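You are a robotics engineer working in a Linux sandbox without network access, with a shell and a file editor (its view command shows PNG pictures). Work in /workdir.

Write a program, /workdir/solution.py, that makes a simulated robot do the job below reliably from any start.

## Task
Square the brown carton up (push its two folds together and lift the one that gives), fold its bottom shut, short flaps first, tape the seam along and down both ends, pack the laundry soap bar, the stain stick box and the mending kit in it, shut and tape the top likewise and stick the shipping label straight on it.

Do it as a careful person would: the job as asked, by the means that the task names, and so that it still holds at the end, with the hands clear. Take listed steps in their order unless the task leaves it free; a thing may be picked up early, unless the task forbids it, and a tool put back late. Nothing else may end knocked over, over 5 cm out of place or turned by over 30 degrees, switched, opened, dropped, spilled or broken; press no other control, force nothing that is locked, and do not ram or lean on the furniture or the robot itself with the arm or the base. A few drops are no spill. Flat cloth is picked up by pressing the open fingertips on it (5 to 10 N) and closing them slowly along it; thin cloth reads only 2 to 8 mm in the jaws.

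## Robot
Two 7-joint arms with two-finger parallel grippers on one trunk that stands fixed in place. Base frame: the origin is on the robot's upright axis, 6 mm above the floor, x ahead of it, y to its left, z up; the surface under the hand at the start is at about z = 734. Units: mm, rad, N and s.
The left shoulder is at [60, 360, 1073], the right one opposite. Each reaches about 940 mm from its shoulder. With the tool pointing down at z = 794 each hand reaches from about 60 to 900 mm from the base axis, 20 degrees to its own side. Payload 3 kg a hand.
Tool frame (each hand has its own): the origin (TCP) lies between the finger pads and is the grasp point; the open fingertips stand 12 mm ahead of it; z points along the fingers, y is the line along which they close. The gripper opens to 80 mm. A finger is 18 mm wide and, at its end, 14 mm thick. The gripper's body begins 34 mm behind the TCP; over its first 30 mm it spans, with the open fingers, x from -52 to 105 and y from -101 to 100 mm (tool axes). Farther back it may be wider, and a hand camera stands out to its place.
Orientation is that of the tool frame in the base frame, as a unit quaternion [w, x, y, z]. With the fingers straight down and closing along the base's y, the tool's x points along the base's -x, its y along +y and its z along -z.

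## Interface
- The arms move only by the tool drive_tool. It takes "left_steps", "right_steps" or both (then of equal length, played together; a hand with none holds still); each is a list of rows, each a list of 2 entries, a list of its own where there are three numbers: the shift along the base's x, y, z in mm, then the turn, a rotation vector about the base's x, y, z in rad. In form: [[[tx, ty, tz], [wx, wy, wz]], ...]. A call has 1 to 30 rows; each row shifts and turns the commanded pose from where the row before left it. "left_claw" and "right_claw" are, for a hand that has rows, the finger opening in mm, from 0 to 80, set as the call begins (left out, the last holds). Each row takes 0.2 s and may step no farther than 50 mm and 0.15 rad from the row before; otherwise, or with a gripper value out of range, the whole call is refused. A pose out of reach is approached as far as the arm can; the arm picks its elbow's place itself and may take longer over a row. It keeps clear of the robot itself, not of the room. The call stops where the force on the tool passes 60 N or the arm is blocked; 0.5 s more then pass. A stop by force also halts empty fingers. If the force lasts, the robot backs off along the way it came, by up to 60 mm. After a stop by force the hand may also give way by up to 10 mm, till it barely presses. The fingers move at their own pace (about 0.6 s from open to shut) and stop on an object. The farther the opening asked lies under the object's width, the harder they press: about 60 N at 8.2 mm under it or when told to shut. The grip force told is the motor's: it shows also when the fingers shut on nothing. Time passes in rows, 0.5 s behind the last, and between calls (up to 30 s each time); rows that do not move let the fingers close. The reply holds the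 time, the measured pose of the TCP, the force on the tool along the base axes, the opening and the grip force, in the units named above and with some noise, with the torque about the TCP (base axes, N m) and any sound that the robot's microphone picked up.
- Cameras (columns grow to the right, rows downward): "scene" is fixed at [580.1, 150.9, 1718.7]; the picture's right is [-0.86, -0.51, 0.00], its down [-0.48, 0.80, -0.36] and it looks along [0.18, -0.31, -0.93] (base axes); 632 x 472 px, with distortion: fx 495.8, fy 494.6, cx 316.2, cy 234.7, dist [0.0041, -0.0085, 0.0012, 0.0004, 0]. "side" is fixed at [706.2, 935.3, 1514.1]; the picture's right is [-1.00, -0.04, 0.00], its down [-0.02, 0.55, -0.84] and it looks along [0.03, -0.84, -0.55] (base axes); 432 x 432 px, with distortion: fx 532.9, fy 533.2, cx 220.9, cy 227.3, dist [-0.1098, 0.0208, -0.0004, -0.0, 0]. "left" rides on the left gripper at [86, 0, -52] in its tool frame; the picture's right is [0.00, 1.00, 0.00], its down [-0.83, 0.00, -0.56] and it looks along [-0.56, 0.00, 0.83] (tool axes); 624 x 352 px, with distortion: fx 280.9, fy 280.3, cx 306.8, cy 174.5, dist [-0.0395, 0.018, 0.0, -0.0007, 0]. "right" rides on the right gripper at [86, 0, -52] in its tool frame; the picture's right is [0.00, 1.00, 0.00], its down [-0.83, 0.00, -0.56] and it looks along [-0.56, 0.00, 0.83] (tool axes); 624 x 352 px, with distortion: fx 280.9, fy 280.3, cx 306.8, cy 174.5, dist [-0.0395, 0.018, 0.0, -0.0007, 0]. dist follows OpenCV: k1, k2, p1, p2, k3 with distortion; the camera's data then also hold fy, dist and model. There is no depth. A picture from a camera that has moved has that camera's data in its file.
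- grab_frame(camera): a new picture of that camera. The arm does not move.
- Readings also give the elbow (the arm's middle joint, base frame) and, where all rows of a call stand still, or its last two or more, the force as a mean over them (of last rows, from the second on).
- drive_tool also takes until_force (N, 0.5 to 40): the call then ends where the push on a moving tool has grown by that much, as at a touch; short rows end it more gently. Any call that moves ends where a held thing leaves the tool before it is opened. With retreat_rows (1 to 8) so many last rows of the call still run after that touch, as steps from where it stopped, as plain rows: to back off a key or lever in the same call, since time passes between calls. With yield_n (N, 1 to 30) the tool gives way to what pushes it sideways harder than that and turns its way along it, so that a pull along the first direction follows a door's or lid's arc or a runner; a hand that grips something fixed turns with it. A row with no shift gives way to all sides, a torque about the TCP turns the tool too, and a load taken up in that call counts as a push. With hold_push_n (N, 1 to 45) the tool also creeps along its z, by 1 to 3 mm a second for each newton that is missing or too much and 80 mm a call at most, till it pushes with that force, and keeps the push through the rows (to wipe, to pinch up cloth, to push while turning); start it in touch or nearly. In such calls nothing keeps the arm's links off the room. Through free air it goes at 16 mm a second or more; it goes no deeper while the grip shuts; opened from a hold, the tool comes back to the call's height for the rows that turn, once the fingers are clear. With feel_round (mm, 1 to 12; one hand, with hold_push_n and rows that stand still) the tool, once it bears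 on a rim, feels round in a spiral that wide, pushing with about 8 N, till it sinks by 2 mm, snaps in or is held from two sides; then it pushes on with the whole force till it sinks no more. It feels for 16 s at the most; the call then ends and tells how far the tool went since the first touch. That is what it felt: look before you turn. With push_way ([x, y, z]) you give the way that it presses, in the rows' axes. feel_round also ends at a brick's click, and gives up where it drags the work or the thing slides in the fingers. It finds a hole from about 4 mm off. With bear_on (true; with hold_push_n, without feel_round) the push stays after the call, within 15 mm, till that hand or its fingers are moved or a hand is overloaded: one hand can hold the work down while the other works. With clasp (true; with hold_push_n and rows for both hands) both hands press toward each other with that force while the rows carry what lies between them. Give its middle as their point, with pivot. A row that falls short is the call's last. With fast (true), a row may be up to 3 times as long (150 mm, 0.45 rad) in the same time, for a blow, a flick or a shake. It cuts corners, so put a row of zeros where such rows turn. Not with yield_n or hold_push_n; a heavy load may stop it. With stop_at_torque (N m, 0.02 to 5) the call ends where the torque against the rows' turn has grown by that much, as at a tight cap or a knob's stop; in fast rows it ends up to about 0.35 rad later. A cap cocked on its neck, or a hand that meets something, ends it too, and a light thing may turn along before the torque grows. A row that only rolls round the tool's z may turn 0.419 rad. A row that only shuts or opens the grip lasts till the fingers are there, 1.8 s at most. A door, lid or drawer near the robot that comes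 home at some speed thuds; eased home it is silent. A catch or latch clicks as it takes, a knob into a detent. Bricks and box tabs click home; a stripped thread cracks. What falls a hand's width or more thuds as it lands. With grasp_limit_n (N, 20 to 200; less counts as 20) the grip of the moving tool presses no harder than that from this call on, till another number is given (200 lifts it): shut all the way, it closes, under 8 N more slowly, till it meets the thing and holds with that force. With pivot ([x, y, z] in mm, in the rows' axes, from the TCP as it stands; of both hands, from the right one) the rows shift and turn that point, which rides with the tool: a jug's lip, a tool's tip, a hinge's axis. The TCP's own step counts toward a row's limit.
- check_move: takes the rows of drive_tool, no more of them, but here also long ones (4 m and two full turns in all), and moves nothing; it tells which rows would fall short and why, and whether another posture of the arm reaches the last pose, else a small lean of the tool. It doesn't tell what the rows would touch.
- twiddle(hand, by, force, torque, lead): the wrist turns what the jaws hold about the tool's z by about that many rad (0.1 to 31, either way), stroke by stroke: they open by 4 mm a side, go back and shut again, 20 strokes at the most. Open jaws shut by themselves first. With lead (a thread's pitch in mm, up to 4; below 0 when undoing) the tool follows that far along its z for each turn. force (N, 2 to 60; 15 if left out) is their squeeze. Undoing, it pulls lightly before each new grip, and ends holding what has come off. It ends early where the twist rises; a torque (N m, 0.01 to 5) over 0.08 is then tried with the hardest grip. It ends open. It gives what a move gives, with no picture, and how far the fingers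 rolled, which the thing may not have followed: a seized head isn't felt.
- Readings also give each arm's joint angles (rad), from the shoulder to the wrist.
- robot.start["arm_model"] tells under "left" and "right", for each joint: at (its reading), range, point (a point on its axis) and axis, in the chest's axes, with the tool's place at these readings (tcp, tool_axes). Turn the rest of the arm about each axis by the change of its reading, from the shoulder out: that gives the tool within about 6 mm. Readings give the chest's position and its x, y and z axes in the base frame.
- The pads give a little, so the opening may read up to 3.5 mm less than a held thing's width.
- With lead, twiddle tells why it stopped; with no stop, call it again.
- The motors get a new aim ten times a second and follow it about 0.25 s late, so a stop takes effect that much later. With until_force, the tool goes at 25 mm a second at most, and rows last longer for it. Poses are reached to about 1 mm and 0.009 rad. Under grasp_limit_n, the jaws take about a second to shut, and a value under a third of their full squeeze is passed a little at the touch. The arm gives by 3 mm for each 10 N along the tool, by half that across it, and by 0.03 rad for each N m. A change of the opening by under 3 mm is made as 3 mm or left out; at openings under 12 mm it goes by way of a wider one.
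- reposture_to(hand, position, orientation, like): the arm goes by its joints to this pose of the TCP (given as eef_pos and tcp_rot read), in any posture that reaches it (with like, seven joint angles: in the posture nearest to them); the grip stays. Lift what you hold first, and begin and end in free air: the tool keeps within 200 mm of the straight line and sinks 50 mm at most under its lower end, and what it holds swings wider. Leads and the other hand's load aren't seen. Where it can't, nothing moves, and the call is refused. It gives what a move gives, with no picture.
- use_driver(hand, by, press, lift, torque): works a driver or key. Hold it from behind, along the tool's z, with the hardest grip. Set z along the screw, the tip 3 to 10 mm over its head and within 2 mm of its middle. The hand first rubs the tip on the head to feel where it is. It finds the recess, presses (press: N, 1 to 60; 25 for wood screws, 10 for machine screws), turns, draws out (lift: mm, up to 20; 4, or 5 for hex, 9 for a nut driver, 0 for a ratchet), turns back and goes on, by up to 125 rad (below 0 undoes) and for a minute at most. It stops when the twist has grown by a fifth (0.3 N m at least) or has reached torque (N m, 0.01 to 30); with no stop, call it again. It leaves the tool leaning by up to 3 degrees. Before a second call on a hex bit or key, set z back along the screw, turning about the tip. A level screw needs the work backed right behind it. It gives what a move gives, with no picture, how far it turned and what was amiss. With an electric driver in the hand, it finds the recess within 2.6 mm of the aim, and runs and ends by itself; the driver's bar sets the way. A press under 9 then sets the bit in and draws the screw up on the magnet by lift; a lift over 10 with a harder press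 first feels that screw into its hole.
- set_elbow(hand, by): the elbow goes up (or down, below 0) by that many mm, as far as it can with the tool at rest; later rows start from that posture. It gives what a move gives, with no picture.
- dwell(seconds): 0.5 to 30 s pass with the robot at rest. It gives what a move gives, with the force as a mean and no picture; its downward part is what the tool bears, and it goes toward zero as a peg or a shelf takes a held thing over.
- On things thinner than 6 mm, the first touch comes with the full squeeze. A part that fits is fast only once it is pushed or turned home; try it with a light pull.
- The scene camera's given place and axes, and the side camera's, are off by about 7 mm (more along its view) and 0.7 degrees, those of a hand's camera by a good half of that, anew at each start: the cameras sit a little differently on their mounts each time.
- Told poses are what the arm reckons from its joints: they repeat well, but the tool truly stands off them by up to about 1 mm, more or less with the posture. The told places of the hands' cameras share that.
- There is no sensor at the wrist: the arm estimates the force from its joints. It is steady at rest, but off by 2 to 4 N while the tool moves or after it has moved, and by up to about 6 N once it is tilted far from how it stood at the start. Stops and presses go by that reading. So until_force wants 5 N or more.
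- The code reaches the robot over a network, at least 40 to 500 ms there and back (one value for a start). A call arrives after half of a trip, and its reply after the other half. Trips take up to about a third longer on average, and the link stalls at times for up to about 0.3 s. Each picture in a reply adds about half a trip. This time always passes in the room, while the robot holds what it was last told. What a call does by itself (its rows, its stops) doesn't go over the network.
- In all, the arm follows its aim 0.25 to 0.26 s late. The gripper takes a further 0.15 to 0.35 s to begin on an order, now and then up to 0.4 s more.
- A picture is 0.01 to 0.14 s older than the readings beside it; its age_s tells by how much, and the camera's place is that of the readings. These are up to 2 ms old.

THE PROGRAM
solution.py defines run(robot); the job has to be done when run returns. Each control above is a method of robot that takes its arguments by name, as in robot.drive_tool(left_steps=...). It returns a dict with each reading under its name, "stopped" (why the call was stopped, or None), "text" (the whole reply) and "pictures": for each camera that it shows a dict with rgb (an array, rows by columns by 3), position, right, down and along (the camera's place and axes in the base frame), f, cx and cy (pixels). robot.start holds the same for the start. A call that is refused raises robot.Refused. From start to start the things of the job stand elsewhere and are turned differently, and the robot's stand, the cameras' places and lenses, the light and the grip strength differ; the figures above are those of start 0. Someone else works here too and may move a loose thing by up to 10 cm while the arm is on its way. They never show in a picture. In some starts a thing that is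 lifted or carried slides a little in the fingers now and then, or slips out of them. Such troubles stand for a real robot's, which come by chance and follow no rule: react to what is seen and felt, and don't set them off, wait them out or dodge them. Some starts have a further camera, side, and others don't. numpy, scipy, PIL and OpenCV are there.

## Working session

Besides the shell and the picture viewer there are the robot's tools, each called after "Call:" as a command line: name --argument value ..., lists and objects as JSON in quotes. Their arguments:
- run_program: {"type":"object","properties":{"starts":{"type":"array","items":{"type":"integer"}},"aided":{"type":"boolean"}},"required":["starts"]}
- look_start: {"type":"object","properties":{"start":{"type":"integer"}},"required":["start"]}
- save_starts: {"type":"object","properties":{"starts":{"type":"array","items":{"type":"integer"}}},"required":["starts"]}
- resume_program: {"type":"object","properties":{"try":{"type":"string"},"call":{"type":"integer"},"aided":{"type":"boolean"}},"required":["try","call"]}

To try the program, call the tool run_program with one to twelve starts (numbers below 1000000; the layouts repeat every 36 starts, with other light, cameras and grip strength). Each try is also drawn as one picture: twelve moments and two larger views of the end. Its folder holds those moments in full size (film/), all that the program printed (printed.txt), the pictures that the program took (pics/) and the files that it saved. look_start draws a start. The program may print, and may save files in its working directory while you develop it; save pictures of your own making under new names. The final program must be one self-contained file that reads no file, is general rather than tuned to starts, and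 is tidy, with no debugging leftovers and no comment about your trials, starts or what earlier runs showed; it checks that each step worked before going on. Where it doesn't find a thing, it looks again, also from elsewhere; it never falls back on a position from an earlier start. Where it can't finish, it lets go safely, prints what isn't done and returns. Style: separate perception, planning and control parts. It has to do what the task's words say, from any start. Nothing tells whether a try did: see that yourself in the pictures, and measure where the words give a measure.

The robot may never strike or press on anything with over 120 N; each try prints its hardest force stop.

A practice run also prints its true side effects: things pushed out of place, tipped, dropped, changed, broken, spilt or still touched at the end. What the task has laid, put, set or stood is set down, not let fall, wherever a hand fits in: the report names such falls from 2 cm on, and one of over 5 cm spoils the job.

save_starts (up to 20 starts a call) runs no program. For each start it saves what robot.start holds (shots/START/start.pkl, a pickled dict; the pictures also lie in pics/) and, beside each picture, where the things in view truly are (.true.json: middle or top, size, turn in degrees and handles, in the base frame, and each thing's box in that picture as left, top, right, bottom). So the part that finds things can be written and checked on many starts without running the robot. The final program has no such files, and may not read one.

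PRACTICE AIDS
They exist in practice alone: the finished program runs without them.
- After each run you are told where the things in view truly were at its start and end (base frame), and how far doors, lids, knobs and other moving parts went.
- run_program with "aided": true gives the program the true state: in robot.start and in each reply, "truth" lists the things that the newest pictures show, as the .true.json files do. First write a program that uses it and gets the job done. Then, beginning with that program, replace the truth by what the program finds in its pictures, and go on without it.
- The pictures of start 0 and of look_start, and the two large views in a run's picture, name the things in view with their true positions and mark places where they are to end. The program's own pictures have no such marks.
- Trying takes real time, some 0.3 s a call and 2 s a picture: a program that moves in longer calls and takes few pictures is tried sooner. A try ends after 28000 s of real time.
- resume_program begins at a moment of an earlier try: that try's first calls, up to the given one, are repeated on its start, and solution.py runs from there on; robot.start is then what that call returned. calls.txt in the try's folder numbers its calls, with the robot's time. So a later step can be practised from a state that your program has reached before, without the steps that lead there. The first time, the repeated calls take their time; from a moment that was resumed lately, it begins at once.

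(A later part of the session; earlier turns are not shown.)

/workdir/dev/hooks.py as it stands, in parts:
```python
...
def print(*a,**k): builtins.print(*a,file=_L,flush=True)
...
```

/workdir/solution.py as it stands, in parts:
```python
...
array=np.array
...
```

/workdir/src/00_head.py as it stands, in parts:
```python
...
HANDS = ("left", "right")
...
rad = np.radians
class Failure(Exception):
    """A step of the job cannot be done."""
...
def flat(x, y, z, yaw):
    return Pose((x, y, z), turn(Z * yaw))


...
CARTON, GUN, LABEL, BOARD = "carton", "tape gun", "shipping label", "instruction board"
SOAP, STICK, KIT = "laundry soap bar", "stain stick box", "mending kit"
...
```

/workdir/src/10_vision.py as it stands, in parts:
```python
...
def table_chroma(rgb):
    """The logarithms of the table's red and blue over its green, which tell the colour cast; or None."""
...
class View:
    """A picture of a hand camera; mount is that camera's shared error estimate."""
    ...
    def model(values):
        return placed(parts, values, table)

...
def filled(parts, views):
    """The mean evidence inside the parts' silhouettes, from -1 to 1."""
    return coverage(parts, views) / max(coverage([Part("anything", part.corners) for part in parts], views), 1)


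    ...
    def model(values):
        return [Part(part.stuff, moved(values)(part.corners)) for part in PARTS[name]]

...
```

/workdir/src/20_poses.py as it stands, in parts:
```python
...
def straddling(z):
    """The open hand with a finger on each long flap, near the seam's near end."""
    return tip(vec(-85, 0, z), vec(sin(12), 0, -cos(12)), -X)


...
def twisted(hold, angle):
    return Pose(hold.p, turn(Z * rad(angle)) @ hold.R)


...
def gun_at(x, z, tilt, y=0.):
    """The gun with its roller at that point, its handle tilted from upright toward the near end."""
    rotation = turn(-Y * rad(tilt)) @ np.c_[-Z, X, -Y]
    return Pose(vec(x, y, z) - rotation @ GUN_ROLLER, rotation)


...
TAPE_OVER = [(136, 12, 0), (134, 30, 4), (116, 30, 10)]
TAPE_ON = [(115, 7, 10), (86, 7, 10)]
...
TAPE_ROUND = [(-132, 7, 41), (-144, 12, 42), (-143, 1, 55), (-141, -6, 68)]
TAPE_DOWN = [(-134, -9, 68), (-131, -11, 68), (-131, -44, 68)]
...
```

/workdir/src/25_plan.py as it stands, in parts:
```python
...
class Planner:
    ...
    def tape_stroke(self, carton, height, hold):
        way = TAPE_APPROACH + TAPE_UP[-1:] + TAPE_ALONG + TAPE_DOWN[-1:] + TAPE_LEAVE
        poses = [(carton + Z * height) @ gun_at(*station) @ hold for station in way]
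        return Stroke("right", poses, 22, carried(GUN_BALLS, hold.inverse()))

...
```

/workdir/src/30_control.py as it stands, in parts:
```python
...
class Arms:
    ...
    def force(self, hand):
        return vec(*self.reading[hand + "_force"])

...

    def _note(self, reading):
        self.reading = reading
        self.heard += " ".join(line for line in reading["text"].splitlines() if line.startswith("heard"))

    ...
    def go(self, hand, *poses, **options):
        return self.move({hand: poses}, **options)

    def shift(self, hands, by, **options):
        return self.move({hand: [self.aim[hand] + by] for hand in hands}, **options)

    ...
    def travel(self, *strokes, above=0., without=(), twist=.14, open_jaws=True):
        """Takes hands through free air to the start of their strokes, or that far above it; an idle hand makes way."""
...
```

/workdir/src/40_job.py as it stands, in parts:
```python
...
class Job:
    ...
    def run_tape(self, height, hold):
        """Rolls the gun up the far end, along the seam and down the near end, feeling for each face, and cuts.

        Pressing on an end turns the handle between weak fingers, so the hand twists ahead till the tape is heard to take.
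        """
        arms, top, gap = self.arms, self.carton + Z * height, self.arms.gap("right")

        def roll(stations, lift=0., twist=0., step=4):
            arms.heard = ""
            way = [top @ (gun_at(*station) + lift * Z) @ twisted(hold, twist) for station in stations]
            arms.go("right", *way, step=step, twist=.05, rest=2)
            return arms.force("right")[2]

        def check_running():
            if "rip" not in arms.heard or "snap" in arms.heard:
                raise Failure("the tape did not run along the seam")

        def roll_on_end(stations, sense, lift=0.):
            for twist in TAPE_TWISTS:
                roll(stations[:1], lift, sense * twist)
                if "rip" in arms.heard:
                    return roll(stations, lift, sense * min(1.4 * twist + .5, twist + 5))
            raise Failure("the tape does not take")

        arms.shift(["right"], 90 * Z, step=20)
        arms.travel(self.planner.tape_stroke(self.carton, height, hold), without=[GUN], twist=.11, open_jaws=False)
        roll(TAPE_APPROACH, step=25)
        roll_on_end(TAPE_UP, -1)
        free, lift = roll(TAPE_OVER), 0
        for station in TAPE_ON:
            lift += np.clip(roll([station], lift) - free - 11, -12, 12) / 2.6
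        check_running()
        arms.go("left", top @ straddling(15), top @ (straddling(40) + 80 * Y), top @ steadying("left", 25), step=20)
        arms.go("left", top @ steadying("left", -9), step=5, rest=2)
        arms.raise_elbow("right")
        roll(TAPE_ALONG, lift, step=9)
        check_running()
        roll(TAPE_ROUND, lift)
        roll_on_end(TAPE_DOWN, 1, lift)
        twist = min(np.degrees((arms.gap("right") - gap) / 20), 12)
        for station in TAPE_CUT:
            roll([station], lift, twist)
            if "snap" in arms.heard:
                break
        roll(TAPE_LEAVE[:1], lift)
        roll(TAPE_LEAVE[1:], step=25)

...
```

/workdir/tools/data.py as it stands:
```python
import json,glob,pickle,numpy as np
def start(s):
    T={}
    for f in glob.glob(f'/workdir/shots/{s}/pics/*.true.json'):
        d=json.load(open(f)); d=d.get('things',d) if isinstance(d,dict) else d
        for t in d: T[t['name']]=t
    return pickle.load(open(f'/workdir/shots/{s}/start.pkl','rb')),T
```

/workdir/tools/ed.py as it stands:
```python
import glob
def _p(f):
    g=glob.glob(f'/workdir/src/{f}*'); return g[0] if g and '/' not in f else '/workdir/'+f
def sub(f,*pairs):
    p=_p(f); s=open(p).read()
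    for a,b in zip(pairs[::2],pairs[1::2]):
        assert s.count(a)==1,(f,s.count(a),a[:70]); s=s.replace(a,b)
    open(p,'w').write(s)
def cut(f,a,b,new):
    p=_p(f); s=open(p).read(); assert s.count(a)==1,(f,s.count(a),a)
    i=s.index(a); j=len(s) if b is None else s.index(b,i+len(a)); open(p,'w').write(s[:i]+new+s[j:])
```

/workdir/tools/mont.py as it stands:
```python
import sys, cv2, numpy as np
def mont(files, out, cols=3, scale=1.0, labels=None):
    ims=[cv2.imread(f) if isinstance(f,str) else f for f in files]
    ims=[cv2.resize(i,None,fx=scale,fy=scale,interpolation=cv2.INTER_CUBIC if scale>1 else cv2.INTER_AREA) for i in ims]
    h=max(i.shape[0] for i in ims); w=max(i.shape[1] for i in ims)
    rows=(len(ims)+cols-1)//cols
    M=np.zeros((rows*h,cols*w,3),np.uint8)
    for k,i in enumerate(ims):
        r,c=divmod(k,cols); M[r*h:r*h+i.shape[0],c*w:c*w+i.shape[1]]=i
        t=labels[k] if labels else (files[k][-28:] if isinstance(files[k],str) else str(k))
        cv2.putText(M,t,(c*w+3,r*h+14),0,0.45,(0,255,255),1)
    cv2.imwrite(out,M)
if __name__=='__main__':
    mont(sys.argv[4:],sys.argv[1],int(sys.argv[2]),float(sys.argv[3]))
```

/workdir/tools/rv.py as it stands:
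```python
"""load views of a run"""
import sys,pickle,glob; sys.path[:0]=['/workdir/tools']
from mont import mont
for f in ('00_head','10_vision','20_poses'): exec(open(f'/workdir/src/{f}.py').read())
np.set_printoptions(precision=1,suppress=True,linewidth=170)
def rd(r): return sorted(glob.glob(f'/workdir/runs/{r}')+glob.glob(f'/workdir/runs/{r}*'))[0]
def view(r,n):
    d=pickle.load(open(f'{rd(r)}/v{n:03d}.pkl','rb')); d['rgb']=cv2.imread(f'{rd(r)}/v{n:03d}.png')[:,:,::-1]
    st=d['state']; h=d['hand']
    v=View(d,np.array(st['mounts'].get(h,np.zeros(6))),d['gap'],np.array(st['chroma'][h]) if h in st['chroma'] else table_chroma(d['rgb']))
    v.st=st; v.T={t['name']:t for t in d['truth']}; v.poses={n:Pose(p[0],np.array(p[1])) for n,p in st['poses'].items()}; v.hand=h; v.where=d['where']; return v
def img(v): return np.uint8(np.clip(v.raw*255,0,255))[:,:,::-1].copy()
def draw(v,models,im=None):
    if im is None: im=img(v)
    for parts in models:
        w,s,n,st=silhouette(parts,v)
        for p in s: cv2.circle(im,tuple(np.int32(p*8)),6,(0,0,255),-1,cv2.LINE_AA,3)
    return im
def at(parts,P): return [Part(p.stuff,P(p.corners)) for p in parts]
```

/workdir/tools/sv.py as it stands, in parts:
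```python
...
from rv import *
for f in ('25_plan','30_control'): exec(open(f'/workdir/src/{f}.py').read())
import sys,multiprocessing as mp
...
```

View /tmp/m.png

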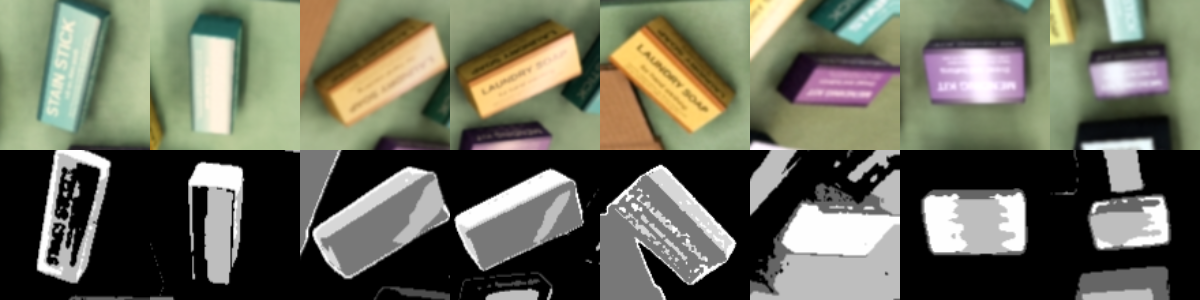

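```bash
cd /workdir && cat > /tmp/a.py <<'EOF'
from rv import *
from data import start
import os
R=[]
for s in sorted(map(int,os.listdir('/workdir/shots'))):
    st,T=start(s); z=T['brown carton']['centre'][2]-2
    for h in HANDS:
        p=st['pictures'][h]; v=View(p,np.zeros(6),80,table_chroma(p['rgb'])); hsv=cv2.cvtColor(v.rgb,cv2.COLOR_RGB2HSV); row=[s]
        for tn,off,g in (('brown carton',90,[(x,y,10) for x in range(-120,121,20) for y in range(-270,100,20)]),(SOAP,0,[(x,y,34) for x in range(-40,41,5) for y in range(-16,17,4)])):
            if tn not in T: break
            P=flat(*T[tn]['centre'][:2],z,rad(T[tn]['yaw']+off))(np.array(g,float)); m=v.at(v.seen,P)>.99
            if m.mean()<.3: break
            row+=list(np.median(v.at(hsv,P)[m],0))
        else: R.append(row)
R=np.array(R); np.set_printoptions(precision=2)
print(len(R)); print(np.percentile(R[:,1:],[0,5,25,50,75,95,100],axis=0).T); print(np.corrcoef(R[:,1],R[:,4])[0,1], np.percentile(R[:,4]-R[:,1],[0,5,25,50,100]))
print(R[np.argsort(R[:,4])[:6]])
EOF
./py /tmp/a.py
```

```text
106
[[22.67 24.74 28.27 30.86 33.09 36.72 38.68]
 [ 0.46  0.48  0.52  0.55  0.57  0.6   0.65]
 [ 0.45  0.57  0.64  0.7   0.75  0.86  0.94]
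 [26.2  36.66 43.54 45.83 49.29 57.81 78.05]
 [ 0.1   0.26  0.4   0.48  0.56  0.61  0.7 ]
 [ 0.67  0.84  0.92  0.96  1.02  1.12  1.17]]
0.5169625955743526 [ 0.11  6.44 13.23 15.41 47.84]
[[   5.     26.09    0.61    0.59   26.2     0.26    0.92]
 [1039.     25.19    0.52    0.71   27.74    0.29    1.16]
 [1006.     26.19    0.6     0.66   30.97    0.38    1.13]
 [1017.     28.98    0.6     0.61   34.84    0.38    1.  ]
 [  31.     29.23    0.55    0.82   35.21    0.39    1.12]
 [1000.     32.42    0.61    0.81   36.55    0.38    1.17]]
```

```bash
cd /workdir && ./py -c "
from ed import *
sub('10_vision','filled(model(found.values), views) < .25','filled(model(found.values), views) < .15')
" && ./py tools/sv.py 093 2>&1 | cut -c1-150; N=3000 W=200 ./lg 093_start37 'STEP 5' | grep "!!\|tape_cover\|heard\|stopped" | sed 's/ q[-0-9.,]*//g' | cut -c1-150 | head -48
```

```text
093_start26 cart -1,-3,0 stai 1,-2,-0 laun 2,-1,-1 mend 0,-2,-1 tape -2,-1,-0 ship 11,-3,-0 inst (1001,-121,-12) edge 474
093_start37 cart 1,-1,-0 stai 3,-0,-1 laun 2,-0,0 mend 2,-1,-1 tape -3,-1,-0 ship 1,-2,-0 inst (887,-20,-5) edge 395
093_start39 cart -1,0,0 stai -1,-1,-0 laun -1,-1,-0 mend -1,-1,0 tape (896,-541,39) ship 7,2,-1 inst (1064,-152,8) edge 567
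093_start43 cart -2,0,-0 stai -2,-1,0 laun -2,-0,0 mend -2,1,1 tape -5,1,-0 ship -2,1,0 inst NONE edge 345
093_start51 cart 0,-1,-0 stai -0,-1,0 laun 1,0,-0 mend -0,-0,-1 tape -2,-1,-0 ship 10,-3,-0 inst (980,-308,-16) edge 519
093_start52 cart -2,3,1 stai -2,-1,-0 laun -2,0,-0 mend -2,-1,-0 tape -2,2,-1 ship -2,-0,-0 inst (1043,-156,6) edge 552
093_start53 cart 1,-0,-0 stai -1,1,1 laun -1,0,0 mend -1,2,-0 tape -1,0,0 ship -1,0,1 inst (980,-260,-1) edge 452
093_start54 cart 0,-1,0 stai 1,1,0 laun 2,1,0 mend 1,1,-0 tape -5,-1,-0 ship 2,1,0 inst (966,-240,0) edge 482
093_start55 cart -0,-3,-1 stai 3,-5,-0 laun 2,-3,-0 mend 1,-4,0 tape -5,2,-1 ship 1,-6,-1 inst (967,-216,-7) edge 487
093_start57 cart -2,1,1 stai -2,1,-1 laun -3,1,1 mend -2,2,0 tape -2,1,-0 ship -6,0,1 inst (848,-320,-19) edge 363
093_start59 cart -0,1,0 stai -2,1,-0 laun -1,1,1 mend -1,2,0 tape (870,-401,-10) ship 9,1,-0 inst (1047,24,1) edge 573
093_start61 cart 1,-0,0 stai 1,-0,0 laun 1,-0,-0 mend 2,-1,0 tape -2,-2,-0 ship 1,-2,-1 inst (929,-32,6) edge 443
[131] 364s roll |r 858,-122,1083 F3,-4,-6 g22.1/22.7 heard: rip
[132] 367s roll |r 859,-122,1117 F1,-3,-7 g22.6/23.6 heard: rip, rip
[134] 374s roll |r 805,-111,1142 F-1,-3,15 g22.1/23.1 heard: rip
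  !! Failure the tape did not run along the seam
[136] 383s _cross |r 605,-512,1154 F0,-2,-5 g22.1/23.3 heard: rip, snap
[139] 390s set_down |r 605,-512,780 F-1,-0,-1 g22.1/22.7 stopped in row 6 (right hand): the force on the tool changed by as much as was asked; the com
     tape_cover -> (0.17 0.00 1.00) 
[171] 457s roll |r 859,-123,1082 F2,-2,-7 g22.1/22.9 heard: rip
[172] 460s roll |r 860,-123,1117 F3,-3,-6 g22.3/23.1 heard: rip, rip
[174] 467s roll |r 806,-112,1140 F-2,-4,11 g22.1/22.7 heard: rip
[175] 470s roll |r 778,-106,1140 F1,-3,8 g22.1/23.0 heard: rip
[178] 483s roll |r 523,-51,1129 F0,-2,4 g22.1/23.6 heard: rip, rip, rip, rip
[181] 495s roll |r 402,-24,1035 F-4,-3,-5 g22.1/22.9 heard: rip
  !! Failure the tape does not take
[199] 522s _cross |r 607,-512,1029 F-2,0,-5 g27.8/22.9 heard: snap
     tape_cover -> (1.00 0.75 1.00) 
[241] 602s roll |r 868,-116,1084 F3,-4,-6 g22.1/22.9 heard: rip
[242] 606s roll |r 868,-116,1118 F1,-2,-7 g22.6/22.9 heard: rip, rip
[244] 613s roll |r 813,-107,1142 F-2,-4,11 g22.1/23.0 heard: rip
[245] 616s roll |r 785,-103,1142 F1,-2,6 g22.1/22.4 heard: rip
[248] 630s roll |r 529,-58,1129 F-1,-0,4 g22.1/22.7 heard: rip, rip, rip, rip
[251] 641s roll |r 406,-37,1034 F-5,-3,-4 g22.1/22.5 heard: rip
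  !! Failure the tape does not take
[269] 668s _cross |r 611,-514,1030 F-2,-1,-3 g25.9/22.7 heard: snap
     tape_cover -> (1.00 0.75) 
  !! FellShort a hand fell short of its goal
     tape_cover -> (1.00 0.71) 
  !! FellShort a hand fell short of its goal
     tape_cover -> (1.00 0.71) 
  !! FellShort a hand fell short of its goal
     tape_cover -> (1.00 0.71) 
  !! FellShort a hand fell short of its goal
     tape_cover -> (1.00 0.71) 
  !! FellShort a hand fell short of its goal
     tape_cover -> (1.00 0.71) 
  !! Failure the tape does not cover the seam and both ends
```

```bash
cd /workdir && sed -n 96,133p src/20_poses.py | grep -v "^$" | sed -n '1,6p;18,40p'; awk -F'[][]' '($2>=124 && $2<=135) || ($2>=176 && $2<=199) || ($2>=300 && $2<=312)' runs/093_start37/log.txt | grep -v PIC | sed 's/<[a-z_]*//; s/; the commanded.*//' | cut -c1-190 | sed -E '/roll /s/ q[-0-9.,]*//'; grep "fit_standing\|taping_place" runs/093_start37/log.txt | head -9
```

```text
def holding_gun(back, lean):
    return Pose(GUN_GRASP - back * X, axes(vec(sin(lean), 0, -cos(lean)), -X))
def twisted(hold, angle):
    return Pose(hold.p, turn(Z * rad(angle)) @ hold.R)
def swinging_gun(angle, facing, lean, side=1):
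    """The fingers on the handle's end, raised by that angle about the gun's head; side is -1 with the plate up."""
# The approach lays the gun's side plate against the long wall, which undoes any sag of the gun in the fingers.
TAPE_APPROACH = [(80, -45, 0, -210), (80, -45, 0, -119), (153, -45, 0, -135), (150, -37, 0)]
TAPE_TWISTS = (0, .7, 1.4, 2.1, 2.8, 3.6, 4.5, 6, 8, 10, 12, 15, 18, 22, 26, 30, 35)
TAPE_UP = [(136, -37, 0), (136, -3, 0)]
TAPE_OVER = [(136, 12, 0), (134, 30, 4), (116, 30, 10)]
TAPE_ON = [(115, 7, 10), (86, 7, 10)]
TAPE_ALONG = [(-100, 7, 12), (-120, 7, 30)]
TAPE_ROUND = [(-132, 7, 41), (-144, 12, 42), (-143, 1, 55), (-141, -6, 68)]
TAPE_DOWN = [(-134, -9, 68), (-131, -11, 68), (-131, -44, 68)]
TAPE_CUT = [(-130, -44, 41), (-129, -44, 37), (-126, -44, 35), (-122, -43, 33)]
TAPE_LEAVE = [(-160, -35, 38), (-165, -20, 20), (-165, -20, 20, -140), (-60, -20, 20, -210)]
[124] 352s travel  |r 757,-314,1077 F-2,-2,-6 g22.1/22.9 q0.0,0.5,-0.3,1.6,1.5,1.5,1.0
[125] 353s travel  |r 760,-315,1074 F-1,-2,-7 g22.1/23.2 q0.0,0.5,-0.3,1.6,1.5,1.5,1.0
[126] 357s roll  |r 871,-124,1082 F-1,-2,-7 g22.1/22.6
[127] 359s roll  |r 858,-121,1082 F-1,-3,-6 g22.1/22.2
[128] 360s roll  |r 857,-121,1082 F-1,-3,-7 g22.1/22.8
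[129] 361s roll  |r 858,-121,1082 F1,-3,-6 g22.1/22.5
[130] 363s roll  |r 858,-122,1083 F3,-4,-6 g22.1/23.3
[131] 364s roll  |r 858,-122,1083 F3,-4,-6 g22.1/22.7 heard: rip
[132] 367s roll  |r 859,-122,1117 F1,-3,-7 g22.6/23.6 heard: rip, rip
[133] 372s roll  |r 807,-110,1152 F-1,-2,-5 g22.1/23.4
[134] 374s roll  |r 805,-111,1142 F-1,-3,15 g22.1/23.1 heard: rip
[135] 377s roll  |r 778,-106,1142 F1,-3,10 g22.1/23.3
[176] 474s run_tape  |l 690,-9,974 F0,2,-2 g79.9 q-0.1,0.8,0.8,1.4,-0.3,1.0,-1.1
[177] 477s run_tape  |l 690,-10,952 F-7,2,20 g79.7 q-0.1,0.8,0.8,1.4,-0.4,1.0,-1.1
[178] 483s roll  |r 523,-51,1129 F0,-2,4 g22.1/23.6 heard: rip, rip, rip, rip
[179] 485s roll  |r 515,-49,1127 F-1,-3,2 g22.1/23.0
[180] 491s roll  |r 424,-29,1072 F-2,-2,-5 g22.1/22.7
[181] 495s roll  |r 402,-24,1035 F-4,-3,-5 g22.1/22.9 heard: rip
[182] 496s roll  |r 407,-25,1032 F-10,-3,-5 g22.3/23.4
[183] 497s roll  |r 408,-26,1032 F-11,-2,-4 g22.6/23.7
[184] 499s roll  |r 408,-26,1032 F-10,-2,-4 g22.8/23.1
[185] 500s roll  |r 408,-26,1032 F-8,-1,-5 g23.0/22.4
[186] 501s roll  |r 408,-26,1032 F-10,-2,-4 g23.3/23.4
[187] 502s roll  |r 408,-26,1032 F-7,-1,-6 g23.5/22.7
[188] 504s roll  |r 408,-26,1032 F-9,-1,-5 g23.8/23.1
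[189] 505s roll  |r 407,-26,1032 F-10,-2,-4 g24.2/23.4
[190] 506s roll  |r 407,-26,1032 F-10,-2,-7 g25.0/23.0
[191] 508s roll  |r 407,-25,1032 F-10,-1,-6 g25.7/22.7
[192] 509s roll  |r 407,-25,1032 F-12,0,-4 g26.4/23.0
[193] 510s roll  |r 406,-25,1032 F-14,-0,-6 g27.6/22.6
[194] 512s roll  |r 405,-25,1030 F-15,0,-6 g28.3/23.8
[195] 513s roll  |r 406,-26,1031 F-15,-1,-7 g29.5/23.5
[196] 515s roll  |r 405,-25,1030 F-18,-0,-7 g30.5/22.9
[197] 516s roll  |r 410,-26,1033 F-1,-4,-6 g30.7/22.6
[198] 518s roll  |r 410,-26,1032 F-1,-3,-6 g30.7/23.1
[199] 522s _cross  |r 607,-512,1029 F-2,0,-5 g27.8/22.9 q-0.4,0.0,0.1,2.2,0.1,0.6,-0.4 heard: snap
[300] 732s _cross  |r 818,-293,1075 F-0,-3,-8 g22.1/23.1 q-0.3,0.9,0.3,1.1,1.1,1.5,1.2
[301] 733s travel  |r 818,-293,1074 F-0,-2,-8 g22.1/22.8 q-0.3,0.9,0.3,1.1,1.1,1.5,1.2
[302] 736s roll  |r 870,-216,1073 F-1,-2,-8 g22.1/23.1 right hand out of reach, approached as far as the arm can: row 8 (row 8: the arm is stretched; short by 2
[303] 742s _cross  |r 614,-514,828 F-2,-2,-4 g22.1/22.9 q-0.1,0.4,-0.1,2.3,0.2,0.2,-0.1
[304] 743s travel  |r 614,-514,828 F-1,-2,-3 g22.1/23.2 q-0.1,0.4,-0.1,2.3,0.2,0.2,-0.1
[305] 744s set_down  |r 614,-514,792 F-1,-1,-7 g22.1/22.9 q-0.1,0.5,-0.1,2.3,0.2,0.1,-0.1
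[306] 746s set_down  |r 614,-514,779 F-2,-0,-2 g22.1/23.3 q-0.2,0.6,-0.1,2.3,0.2,0.1,-0.1
[307] 748s jaws  |r 614,-514,778 F-2,-1,-1 g55.9 q-0.2,0.6,-0.1,2.3,0.2,0.0,-0.1
[308] 750s set_down  |r 614,-514,868 F1,-2,-2 g55.9 q-0.1,0.3,-0.2,2.3,0.1,0.2,-0.0
[309] 752s tape  |l 628,-76,1029 F-0,-1,-2 g79.9 q0.1,0.6,0.7,1.6,-0.6,1.0,0.9
[310] 756s _cross  |l 591,69,1155 F-0,-1,-0 g79.9 q-0.5,0.1,1.0,1.8,-0.0,1.1,-0.4 |r 591,-229,1153 F-0,-2,-2 g79.9 q0.1,-0.1,0.1,2.0,0.1,1.1,-0.7
[311] 758s _reposture repost |l 590,70,1154 F-1,-1,-2 g79.9 q0.2,0.1,0.3,1.8,0.0,1.1,-0.4
[312] 760s travel  |l 589,69,1154 F-1,-1,-1 g79.9 q0.2,0.1,0.3,1.8,0.0,1.1,-0.4 |r 590,-228,1153 F-1,-2,-1 g79.9 q0.1,-0.1,0.1,2.0,0.1,1.1,-0.7
     fit_standing -> (576.7,-157.3,90.5 0.62 [-2.29  0.9 ]) 
     fit_standing -> (576.8,-159.3,90.5 2.09 [-2.06  0.13]) 
     taping_place -> 694.2,-84.1,-10.0 5s
     fit_standing -> (693.3,-85.9,-11.1 -0.14 [ 0.55 -1.29]) 
     fit_standing -> (692.9,-86.6,-11.8 -0.01 [52.13 53.45]) 
     fit_standing -> (693.1,-87.0,-12.2 -0.17 []) 
     fit_standing -> (700.1,-87.5,-9.8 -0.08 []) 
     fit_standing -> (715.2,-79.7,-2.4 0.59 []) 
     fit_standing -> (714.6,-79.6,-2.2 0.84 []) 
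```

```bash
cd /workdir && cat > /tmp/e.py <<'EOF'
from ed import *
cut('40_job','        Pressing on an end turns the handle','        arms.go("left", top @ straddling(15)','''        Pressing on an end turns the handle between weak fingers, so the hand twists ahead till the tape is heard to take
        or the roller is felt to bear.
        """
        arms, top, gap = self.arms, self.carton + Z * height, self.arms.gap("right")

        def roll(stations, lift=0., twist=0., step=4):
            way = [top @ (gun_at(*station) + lift * Z) @ twisted(hold, twist) for station in stations]
            arms.go("right", *way, step=step, twist=.05, rest=2)
            return arms.force("right") @ top.R

        def check_running():
            if "rip" not in (sounds := arms.sounds()) or "snap" in sounds:
                raise Failure("the tape did not run along the seam")

        def roll_on_end(stations, sense, free, lift=0.):
            enough = 5 if "rip" in arms.sounds() else 7.5
            for twist in TAPE_TWISTS:
                if sense * (free - roll(stations[:1], lift, sense * twist))[0] > enough or "rip" in arms.sounds():
                    return roll(stations, lift, sense * min(1.4 * twist + .5, twist + 5))
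            raise Failure("the tape does not take")

        arms.shift(["right"], 90 * Z, step=20)
        arms.travel(self.planner.tape_stroke(self.carton, height, hold), without=[GUN], twist=.11, open_jaws=False)
        free = roll(TAPE_APPROACH, step=25)
        arms.sounds()
        roll_on_end(TAPE_UP, -1, free)
        free, lift = roll(TAPE_OVER), 0
        for station in TAPE_ON:
            lift += np.clip((roll([station], lift) - free)[2] - 11, -12, 12) / 2.6
        check_running()
''')
sub('40_job','''        roll(TAPE_ROUND, lift)
        roll_on_end(TAPE_DOWN, 1, lift)
''','''        free = roll(TAPE_ROUND[:2], lift)
        arms.sounds()
        roll(TAPE_ROUND[2:], lift)
        roll_on_end(TAPE_DOWN, 1, free, lift)
''','if "snap" in arms.heard:\n                break','if "snap" in arms.sounds():\n                break')
sub('30_control','''    def _note(self, reading):''','''    def sounds(self):
        """What was heard since this was last asked."""
        heard, self.heard = self.heard, ""
        return heard

    def _note(self, reading):''')
EOF
./py /tmp/e.py; grep -n "heard" src/*.py | cut -c1-120; N=3000 W=200 ./lg 093_start53 'STEP 5' | grep -v "look" | sed 's/ q[-0-9.,]*//g' | cut -c1-170 | head -34; echo; N=3000 W=250 ./lg 093_start57 'STEP 7' | tail -22 | cut -c1-200
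```

```text
src/30_control.py:42:        self.heard = ""
src/30_control.py:74:        """What was heard since this was last asked."""
src/30_control.py:75:        heard, self.heard = self.heard, ""
src/30_control.py:76:        return heard
src/30_control.py:80:        self.heard += " ".join(line for line in reading["text"].splitlines() if line.startswith("he
src/40_job.py:350:        Pressing on an end turns the handle between weak fingers, so the hand twists ahead till the ta
=== STEP 5 tape the bottom call 112 real 340s cpu 27s
[113] 345s _cross |l 597,-167,1045 F-2,1,-2 |r 381,-599,1078 F0,-1,-1
[114] 348s travel |l 596,-169,1045 F-2,1,-1 |r 380,-600,1078 F-0,0,-1
[115] 350s hold_flaps_shut |l 597,-170,964 F-1,-2,6 g79.7
[116] 352s hold_flaps_shut |l 596,-170,950 F-3,1,17 g79.0
[117] 356s _cross |r 744,-672,867 F-0,-0,0 g56.1
[118] 358s travel |r 744,-672,866 F-0,-0,-0 g56.1
[119] snap<grip_gun PIC right carto:672,-262,885/-5/t90 bb=90 fb=90 lb=91 rb=92 bt=2 bw=92 lw=88
     track tape gun -> 769.8,-638.4,27.5 
[120] 360s grip_gun |r 743,-672,777 F-0,-0,0 g56.1
[121] 362s jaws |r 742,-672,778 F-1,-0,3 g22.0/38.8
[122] 364s run_tape |r 743,-673,867 F-2,-2,-5 g22.0/39.1
[123] 370s _cross |r 776,-394,1072 F-2,-3,-7 g22.0/39.5
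[124] 372s travel |r 776,-394,1072 F-3,-4,-5 g22.0/39.3
[125] 374s roll |r 810,-311,1074 F-3,-2,-2 g0.0/30.4 heard: thud stopped in row 7 (right hand): the held thing left the tool; the commanded pose is now the measured one
  !! Slipped stopped in row 7 (right hand): the held thing left the tool; the commanded pose is now the
[126] 376s tape  |l 596,-170,1039 F-2,-2,-2
[127] 381s _cross |l 380,460,1073 F-1,0,-0 |r 768,-310,1056 F-1,-1,0 g0.0/30.2
[128] 382s travel |l 380,460,1074 F-2,-0,-0 |r 768,-311,1056 F-1,-1,-0 g0.0/30.7
[129] 383s travel |l 380,460,1079 F-1,0,-1 |r 768,-310,1056 F-1,-1,-0 g0.0/29.8
     find_fallen tape gun -> None 
[131] 387s _cross |r 740,-228,1088 F0,-1,-1 g0.0/30.5
[132] 388s travel |r 740,-229,1088 F0,-1,-0 g0.0/30.6
     find_fallen tape gun -> None 
[134] 393s _cross |r 741,-394,1088 F0,0,-1 g0.0/30.0
[135] 394s travel |r 740,-394,1088 F0,1,-1 g0.0/29.7
     find_fallen tape gun -> None 
[137] 398s _cross |r 604,-311,1144 F-0,-3,-1 g0.0/30.4
[138] 399s travel |r 604,-311,1144 F0,-2,-1 g0.0/31.0
     find_fallen tape gun -> None 
[140] 402s _cross |r 671,-111,1118 F0,-1,-0 g0.0/29.9
[141] 403s travel |r 672,-111,1118 F0,-1,0 g0.0/30.2
     find_fallen tape gun -> None 
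[143] 407s _cross |r 671,-511,1118 F-0,0,0 g0.0/30.1

[389] 896s _cross |l 511,-62,992 F1,3,1
[390] 898s travel |l 510,-62,992 F0,2,1
[391] snap<look PIC left carto:610,-333,796/-90/t90 bb=90 lb=90 bw=91 lw=89 rw=89
[392] 902s _cross |l 540,102,992 F1,1,1
[393] 903s travel |l 540,102,992 F1,1,1
[394] 904s travel |l 539,105,991 F1,1,1
[395] snap<look PIC left carto:610,-333,796/-90/t90 bb=90 rb=90 bw=91 lw=89 rw=89
     find_fallen mending kit -> 593.4,8.9,114.9 
     good_grip right mending kit -> None 
[396] 909s _cross |l 593,9,824 F1,2,0 g14.0
[397] 911s travel |l 593,9,824 F1,1,1 g14.0
[398] 913s drag |l 593,10,786 F1,0,0 g14.0
[399] 914s press |l 593,10,786 F1,0,1 g14.0
[400] 915s press |l 593,10,784 F0,0,1 g14.0
[401] 916s press |l 593,10,783 F1,0,1 g14.0
[402] 918s press |l 593,9,783 F0,1,3 g14.0
[403] 919s press |l 593,9,783 F-0,1,5 g14.0
[404] 920s drag |l 566,16,783 F0,1,0 g14.0 stopped in row 3 (left hand): the force on the tool passed its limit at 60 N (the readings are from after the stop); the commanded pose is now the mea
  !! Stopped stopped in row 3 (left hand): the force on the tool passed its limit at 60 N (the readings
FAILED step 7 call 404: Stopped stopped in row 3 (left hand): the force on the tool passed its limit at 60 N (the readings are from after the stop); the commanded pose is now the mea
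<run_path>.Stopped: stopped in row 3 (left hand): the force on the tool passed its limit at 60 N (the readings are from after the stop); the commanded pose is now the measured one
```

```bash
cd /workdir && grep "^\[39[7-9]\]\|^\[40[34]\]" runs/093_start57/log.txt | cut -c1-110; tail -3 runs/093_start57/calls.txt | cut -c1-400; ls runs/093_start57/film | tail -4; N=3000 W=250 ./lg 093_start57 'STEP 7' | grep "dragging\| drag \|good_grip" | cut -c1-100 | tail -12; R=runs/093_start53; ./py tools/mont.py /tmp/m.png 2 .9 $R/v130.png $R/v133.png $(ls runs/093_start57/film/* | tail -2)
```

```text
[397] 911s travel<drag  |l 593,9,824 F1,1,1 g14.0 q0.7,0.6,-0.1,1.9,0.1,0.7,0.5
[398] 913s drag<pack  |l 593,10,786 F1,0,0 g14.0 q0.7,0.7,-0.1,1.9,0.1,0.6,0.5
[399] 914s press<drag  |l 593,10,786 F1,0,1 g14.0 q0.7,0.7,-0.1,1.9,0.1,0.6,0.5
[403] 919s press<drag  |l 593,9,783 F-0,1,5 g14.0 q0.7,0.7,-0.1,1.9,0.1,0.6,0.5
[404] 920s drag<pack  |l 566,16,783 F0,1,0 g14.0 q0.7,0.6,-0.1,2.0,0.1,0.5,0.5 stopped in row 3 (left hand): t
402 917.6 s drive_tool
403 918.9 s drive_tool
404 920.4 s drive_tool
08_483s.png
09_602s.png
10_783s.png
11_920s.png
[347] 825s drag |r 573,13,840 F0,-0,-2 g13.8
     good_grip right mending kit -> None 
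[360] 852s drag |l 598,7,786 F1,2,1 g14.3
[365] 858s drag |l 569,14,783 F1,1,5 g14.3
[366] 859s drag |l 568,15,842 F0,2,1 g14.3
     good_grip right mending kit -> None 
[378] 881s drag |l 598,7,786 F0,1,0 g14.0
[384] 889s drag |l 569,15,783 F1,1,5 g14.2
[385] 890s drag |l 568,15,841 F0,2,0 g14.0
     good_grip right mending kit -> None 
[398] 913s drag |l 593,10,786 F1,0,0 g14.0
[404] 920s drag |l 566,16,783 F0,1,0 g14.0 stopped in row 3 (left hand): the force on the tool passe
```

View /tmp/m.png

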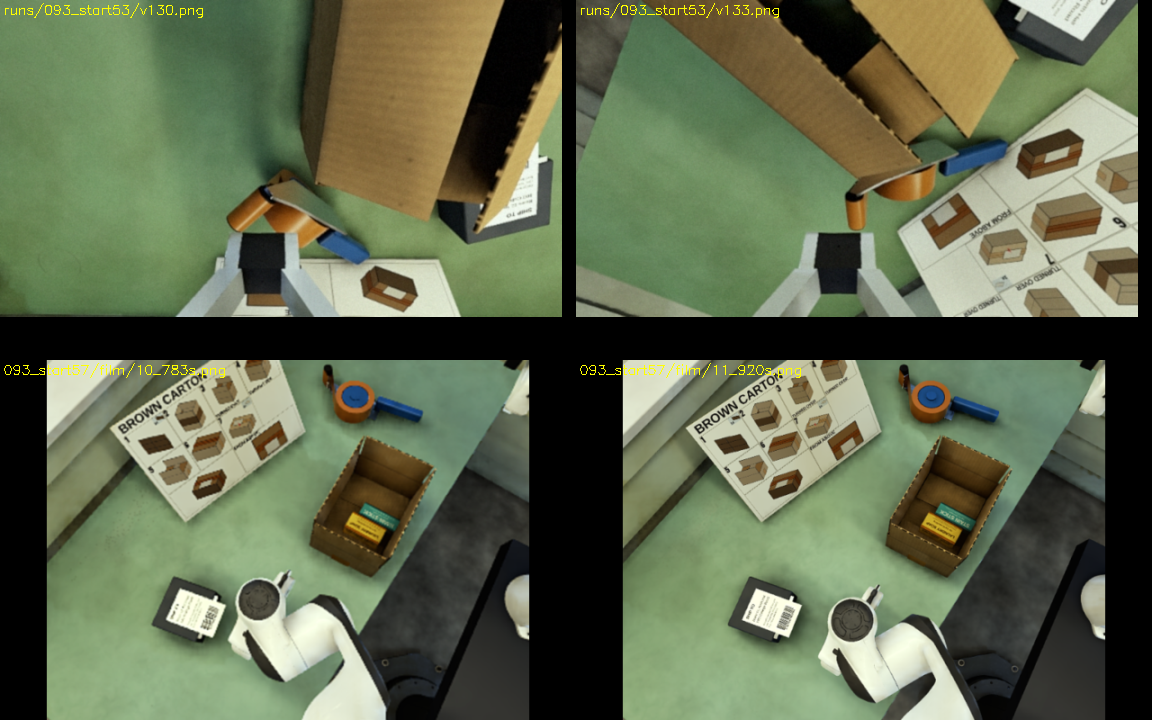

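```bash
cd /workdir && sed -n 1,83p src/25_plan.py | grep -v "^$"; sed -n 177,248p src/25_plan.py | grep -v "^$"; sed -n 525,606p src/25_plan.py | grep -v "^$"; sed -n 203,217p src/20_poses.py
```

```text
# ----------------------------------------------------------------------------
# Planning II: reach, clearance, and the choice of places and grips
# ----------------------------------------------------------------------------
NO_LOAD = np.zeros((0, 4))
# Poses that a hand (or, with no hand, a thing) goes through; load holds balls (x, y, z, radius) that go along.
Stroke = namedtuple("Stroke", "hand poses gap load", defaults=(80, NO_LOAD))
Plan = namedtuple("Plan", "option strokes")
HAND_BALLS = np.array(
    [(0, y, -59, 22) for y in range(-80, 81, 20)] + [(0, y, -80, 30) for y in range(-72, 73, 36)]
    + [(x, y, -47, 10) for x in (-10, 10) for y in (-91, 91)]
    + [(-40, y, z, 13) for y in (-6, 6) for z in (-58, -72)]
    + [(95, 0, -69, 19), (60, 0, -82, 12), (-50, -50, -130, 18)] + [(0, 0, z, 44) for z in (-140, -175, -210, -240)], float)
GUN_BALLS = vec((39, 9, 29, 58), (100, -35, 29, 32), (135, -42, 29, 32), (-135, -18, 29, 22))
HANGING_GUN_BALLS = vec((0, 0, 160, 100), (0, 0, 230, 100))
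LABEL_BALLS = vec((-20, 0, 45, 25), (20, 0, 45, 25), (-20, 0, 90, 30), (20, 0, 90, 30))
def finger_balls(gap):
    return np.array([(0, side * (gap / 2 + out), z, radius) for side in (1, -1)
                     for out, z, radius in ((7, 4, 9), (8, -9, 9.5), (12, -25, 13))])
def carried(balls, pose):
    return np.c_[pose(balls[:, :3]), balls[:, 3]]
def edge_balls(size, bottom):
    """Points along the edges of a box whose middle lies over the origin."""
    corners = block(*[(-side / 2, side / 2) for side in size[:2]], (bottom, bottom + size[2]))
    points = np.vstack([np.linspace(a, b, int(np.linalg.norm(b - a) / 25) + 2)
                        for a, b in itertools.combinations(corners, 2) if np.count_nonzero(a - b) == 1])
    return np.c_[points, np.full(len(points), 3.)]
class Box(namedtuple("Box", "pose low high rounding", defaults=(0,))):
    def distance(self, points):
        def outside(beyond):
            return np.linalg.norm(np.maximum(beyond, 0), axis=-1) + np.minimum(beyond.max(-1), 0)
        local = self.pose.local(points)
        beyond = np.maximum(self.low - local, local - self.high)
        return outside(np.stack([outside(beyond[..., :2]) - self.rounding, beyond[..., 2]], -1))
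class Scene:
    """What is known of the table and the things on it."""
    def __init__(self):
        self.table = 740.
        self.top = None
        self.poses = {}
        self.shapes = {name: [(size * (-.5, -.5, 0), size * (.5, .5, 1))] for name, size in GOODS.items()}
        self.shapes[CARTON] = [((-HALF_TUBE, RIGHT_FOLD, 0), (HALF_TUBE, LEFT_FOLD, 14))]
        self.shapes[GUN] = [((-153, -30, 0), (0, -6, 47)), (GUN_HUB * (1, 1, 0), GUN_HUB, 54), ((50, -63, 0), (154, -18, 58))]
        self.shapes[LABEL] = [((-33, -60, 0), (85, 60, FEEDER_HEIGHT)), ((-57, -38, 70), (0, 38, 77))]
    def set_carton(self, pose, size):
        self.poses[CARTON] = pose
        self.shapes[CARTON] = [(np.multiply(size, (-.5, -.5, 0)), np.multiply(size, (.5, .5, 1)))]
    def obstacles(self, *without):
        boxes = [Box(pose, *shape) for name, pose in self.poses.items() if name not in without + (BOARD,)
                 for shape in self.shapes[name]]
        if BOARD in self.poses:
            boxes.append(Box(self.poses[BOARD] @ Pose(0 * X, turn(Y * rad(23))), (0, -240, -50), (150, 240, 310)))
        return boxes
    def in_the_open(self, point):
        """Whether a point lies over the table, and not at or behind the board."""
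        x, y, _ = self.poses[BOARD].local(point) if BOARD in self.poses else -X
        return self.overhang(Pose(point), (0, 0)) < 40 and (x < 0 or abs(y) > 300)
    def overhang(self, pose, size):
        """How far a corner of that footprint reaches over the table's edge; below 0 where none does."""
        corners = pose(block((-size[0] / 2, size[0] / 2), (-size[1] / 2, size[1] / 2), [0]))
        return -min(cv2.pointPolygonTest(self.top, (x, y), True) for x, y, _ in corners)
class Planner:
    """Chooses, among the ways of doing a step, one within reach and clear of the other things."""
    TUBE = vec(2 * HALF_TUBE, 2 * HALF_LONG, 2 * HALF_WIDE)
    STANDING = vec(2 * HALF_LONG, 2 * HALF_WIDE, OPEN_HEIGHT)
    def __init__(self, start, scene):
        self.arms = {hand: Arm(start, hand) for hand in HANDS}
        self.scene = scene
    def _room(self, centres, radii, obstacles, floor=True):
        gaps = [box.distance(centres) for box in obstacles] + [centres[..., 2] - self.scene.table + (20 if floor else 1e3)]
        return (np.min(gaps, 0) - radii).min(-1)
    def _hand_room(self, stroke, places, rotations, obstacles, floor=True):
        """The clearance of a hand and its load at each of the poses."""
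        def centres(balls):
            return places[..., None, :] + balls[:, :3] @ np.swapaxes(rotations, -1, -2)
        if stroke.hand is None:
            return self._room(centres(stroke.load), stroke.load[:, 3], obstacles, floor=False)
        light = np.r_[finger_balls(stroke.gap), stroke.load]
        return np.minimum(self._room(centres(light), light[:, 3], obstacles, floor=False),
                          self._room(centres(HAND_BALLS), HAND_BALLS[:, 3], obstacles, floor))
    def _arm_cost(self, strokes, obstacles):
        costs = np.zeros(len(strokes))
        for hand, arm in self.arms.items():
            own = [k for k, stroke in enumerate(strokes) if stroke.hand == hand]
            if own:
                postures, slack = arm.follow(*stacked([strokes[k].poses for k in own]))
                room = self._room(arm.wrist_balls(postures), 62, obstacles).min(1)
                costs[own] = shortfall(slack - .03, .4) + shortfall(room, 25)
        return costs
    def choose(self, options, strokes_of, obstacles, cost_of=lambda option: 0, room=20, least=0):
        """The option that costs least, counting tight clearance and tight reach, as a plan; or None."""
        options = list(options)
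        costs = np.array([cost_of(option) for option in options], float)
        plans = {k: strokes_of(options[k]) for k in np.flatnonzero(np.isfinite(costs))}
        def charge(batch, cost_of_strokes):
            for number in range(len(plans[batch[0]])):
                batch = [k for k in batch if np.isfinite(costs[k])]
                if batch:
                    costs[batch] += cost_of_strokes([plans[k][number] for k in batch])
        def hand_cost(strokes):
            ways = stacked([stroke.poses for stroke in strokes])
            return shortfall(self._hand_room(strokes[0], *ways, obstacles).min(1) - least, room)
        if plans:
            charge(list(plans), hand_cost)
        order, done, best = np.argsort(costs), 0, np.inf
        while done < len(order) and costs[order[done]] < best - .3:
            charge(order[done:done + 150], lambda strokes: self._arm_cost(strokes, obstacles))
            done += 150
            best = costs[order[:done]].min()
        if not np.isfinite(best):
            return None
        winner = order[np.argmin(costs[order[:done]])]
        return Plan(options[winner], plans[winner])
    def _body_room(self, stroke, postures, obstacles):
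        """The clearance of the hand, its load and the arm in each of the postures."""
        arm = self.arms[stroke.hand]
        places, rotations, _, _ = arm.forward(postures)
        low = np.r_[[(0, 0, 0, FINGERTIP)], stroke.load]
        heights = places[:, 2:] + rotations[:, 2] @ low[:, :3].T - low[:, 3] - self.scene.table
        return np.min([self._hand_room(stroke, places, rotations, obstacles), heights.min(1),
                       self._room(arm.wrist_balls(postures), 56, obstacles)], 0)
    def _grip_stroke(self, hand, name, pose, end, lean, play):
        pose = pose @ flat(0, 0, 0, end)
        way = [eyeing_good(name)] + [holding_good(name, lean) + Z * up for up in (40, 0)]
        return Stroke(hand, [pose @ step for step in way], GOODS[name][1] + play)
    def good_grip(self, hand, name):
        return self.choose(self.GRIPS[name], lambda o: [self._grip_stroke(hand, name, self.scene.poses[name], *o)],
                           self.scene.obstacles(name), lambda o: -o[1] / 15 - o[2] / 20, room=10, least=4)
    def toppling(self, name):
        """How a thing that stands on a narrow face is pushed over, if possible onto its usual one."""
        pose = self.scene.poses[name]
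        middle = pose(*GUN_HUB[:2], GUN_GRASP[2]) if name == GUN else pose(Z * GOODS[name] / 2)
        top = middle + .66 * Z * (middle[2] - self.scene.table)
        obstacles = self.scene.obstacles(name)
        costs = {side: (name == GUN and side < 0) + max(50 - self._room(middle - 75 * side * pose.R.T[2:], 0, obstacles, False), 0) / 15
                 for side in (1, -1)}
        def strokes_of(option):
            side, hand, yaw, slant = option
            return [Stroke(hand, toppling(top, -side * pose.R[:, 2], yaw, slant), 14)]
        sides = [side for side, cost in costs.items() if name != GUN or cost < 3]
        return self.choose(itertools.product(sides, HANDS, range(-90, 91, 30), slants(20, 40)), strokes_of, obstacles,
                           lambda o: costs[o[0]] + np.linalg.norm(o[3]))
    def dragging_free(self, packer, name):
        """How a good that the packing hand cannot take is drawn to where it can."""
        return self._dragging(name, self.GRIPS[name][::2], lambda pose, grip: [self._grip_stroke(packer, name, pose, *grip)],
                              lambda pose, grip: -grip[1] / 30)
    def dragging_gun(self):
        """How a gun that cannot be taken where it has fallen is drawn to where both ends of its handle can."""
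        def strokes_there(gun, _):
            ends = [Pose(gun(GUN_GRASP + X * x), turn(Z * gun.yaw) @ DOWN) for x in (25, -120)]
            return [Stroke("right", [end + shift for end in ends for shift in (25 * end.R[:, 1], -25 * end.R[:, 1])])]
        return self._dragging(GUN, [None], strokes_there, lambda gun, _: abs(gun.yaw) / 2)
    def dragging_aside(self, name, strokes):
        """How a good is drawn out of the way of the strokes."""
        return self._dragging(name, [None], lambda pose, _: [],
                              lambda pose, _: shortfall(self.room_left_by(name, pose, strokes) - 12, 10))
    def _dragging(self, name, variants, strokes_there, cost_there):
        """The thing is drawn straight if that will do, else turned on its way; at last it may nudge the goods along."""
        pose = self.scene.poses[name]
        if name == GUN:
            size, outline, spots = vec(200, 120, 56), GUN_BALLS - (0, 0, 0, 18), vec((20, -5, 0), (20, -28, 0), (20, 35, 0), (80, -15, 0))
            if abs(pose.R[2, 2]) < .5:
                size[2], spots = pose(GUN_BALLS[0, :3])[2] + 53 - self.scene.table, GUN_BALLS[:1, :3]
        else:
            size, outline, spots = GOODS[name], edge_balls(GOODS[name] * (1, 1, 0), 10), block((0, -24, 24), [0], [0])
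        def strokes_of(option):
            goal, variant = option
            return [Stroke(None, [pose.toward(goal, part) for part in np.linspace(.2, 1, 5)], load=outline)] + strokes_there(goal, variant)
        def cost_of(option):
            goal, variant = option
            return np.linalg.norm(goal.p - pose.p) / 80 + cost_there(goal, variant) + shortfall(-self.scene.overhang(goal, size), 15)
        def press_of(option):
            hand, yaw, slant, spot = option
            press = pose.inverse() @ pressing(vec(*pose(spot)[:2], self.scene.table + size[2]), yaw, slant)
            return [Stroke(hand, [pose.toward(plan.option[0], part) @ press for part in (0, .5, 1)], 14)]
        def press_cost(option):
            _, yaw, slant, spot = option
            return abs(yaw) / 300 + 1.3 * slant.any() + np.linalg.norm(spot - spots[0]) / 30
        places = [pose.p + length * vec(cos(way), sin(way), 0) for length in range(30, 271, 30) for way in range(0, 360, 15)]
        presses = list(itertools.product(HANDS, range(-180, 180, 20), slants(13), spots))
        for without, turns in itertools.product(([name], [name, *GOODS]), ([0], [-.7, .7])):
            goals = [Pose(place, turn(Z * angle) @ pose.R) for place in places for angle in turns]
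            obstacles = self.scene.obstacles(*without)
            plan = self.choose(itertools.product(goals, variants), strokes_of, obstacles, cost_of, room=18)
            press = plan and self.choose(presses, press_of, obstacles, press_cost)
            if press:
                return Plan(plan.option[0], press.strokes)
        return None
def toppling(top, way, yaw, slant):
    """The fingertips sweep through the top of a thing that stands on a narrow face."""
    return [pressing(top + reach * way, yaw, slant) for reach in (-62, 22)]


# Both hands' first looks: x, half the distance between the hands, their turn inward and their tilt.
SURVEY = [(400, 270, 0, 0), (520, 240, 45, 12), (640, 210, 85, 0)]
# Looks for a missing thing: the shift from where it is expected, azimuth, pitch and distance.
SEARCH = [((0, 0), 0, 70, 330), ((0, 0), -50, 60, 380), ((0, 0), 50, 60, 380), ((-150, 0), 0, 85, 420),
          ((0, 200), 0, 70, 420), ((0, -200), 0, 70, 420), ((150, 0), -20, 60, 420)]


def viewing(target, azimuth, pitch, distance):
    along = vec(cos(azimuth) * cos(pitch), sin(azimuth) * cos(pitch), -sin(pitch))
    return Pose(target - distance * along, axes(along, vec(-sin(azimuth), cos(azimuth), 0))) @ CAMERA.inverse()
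```

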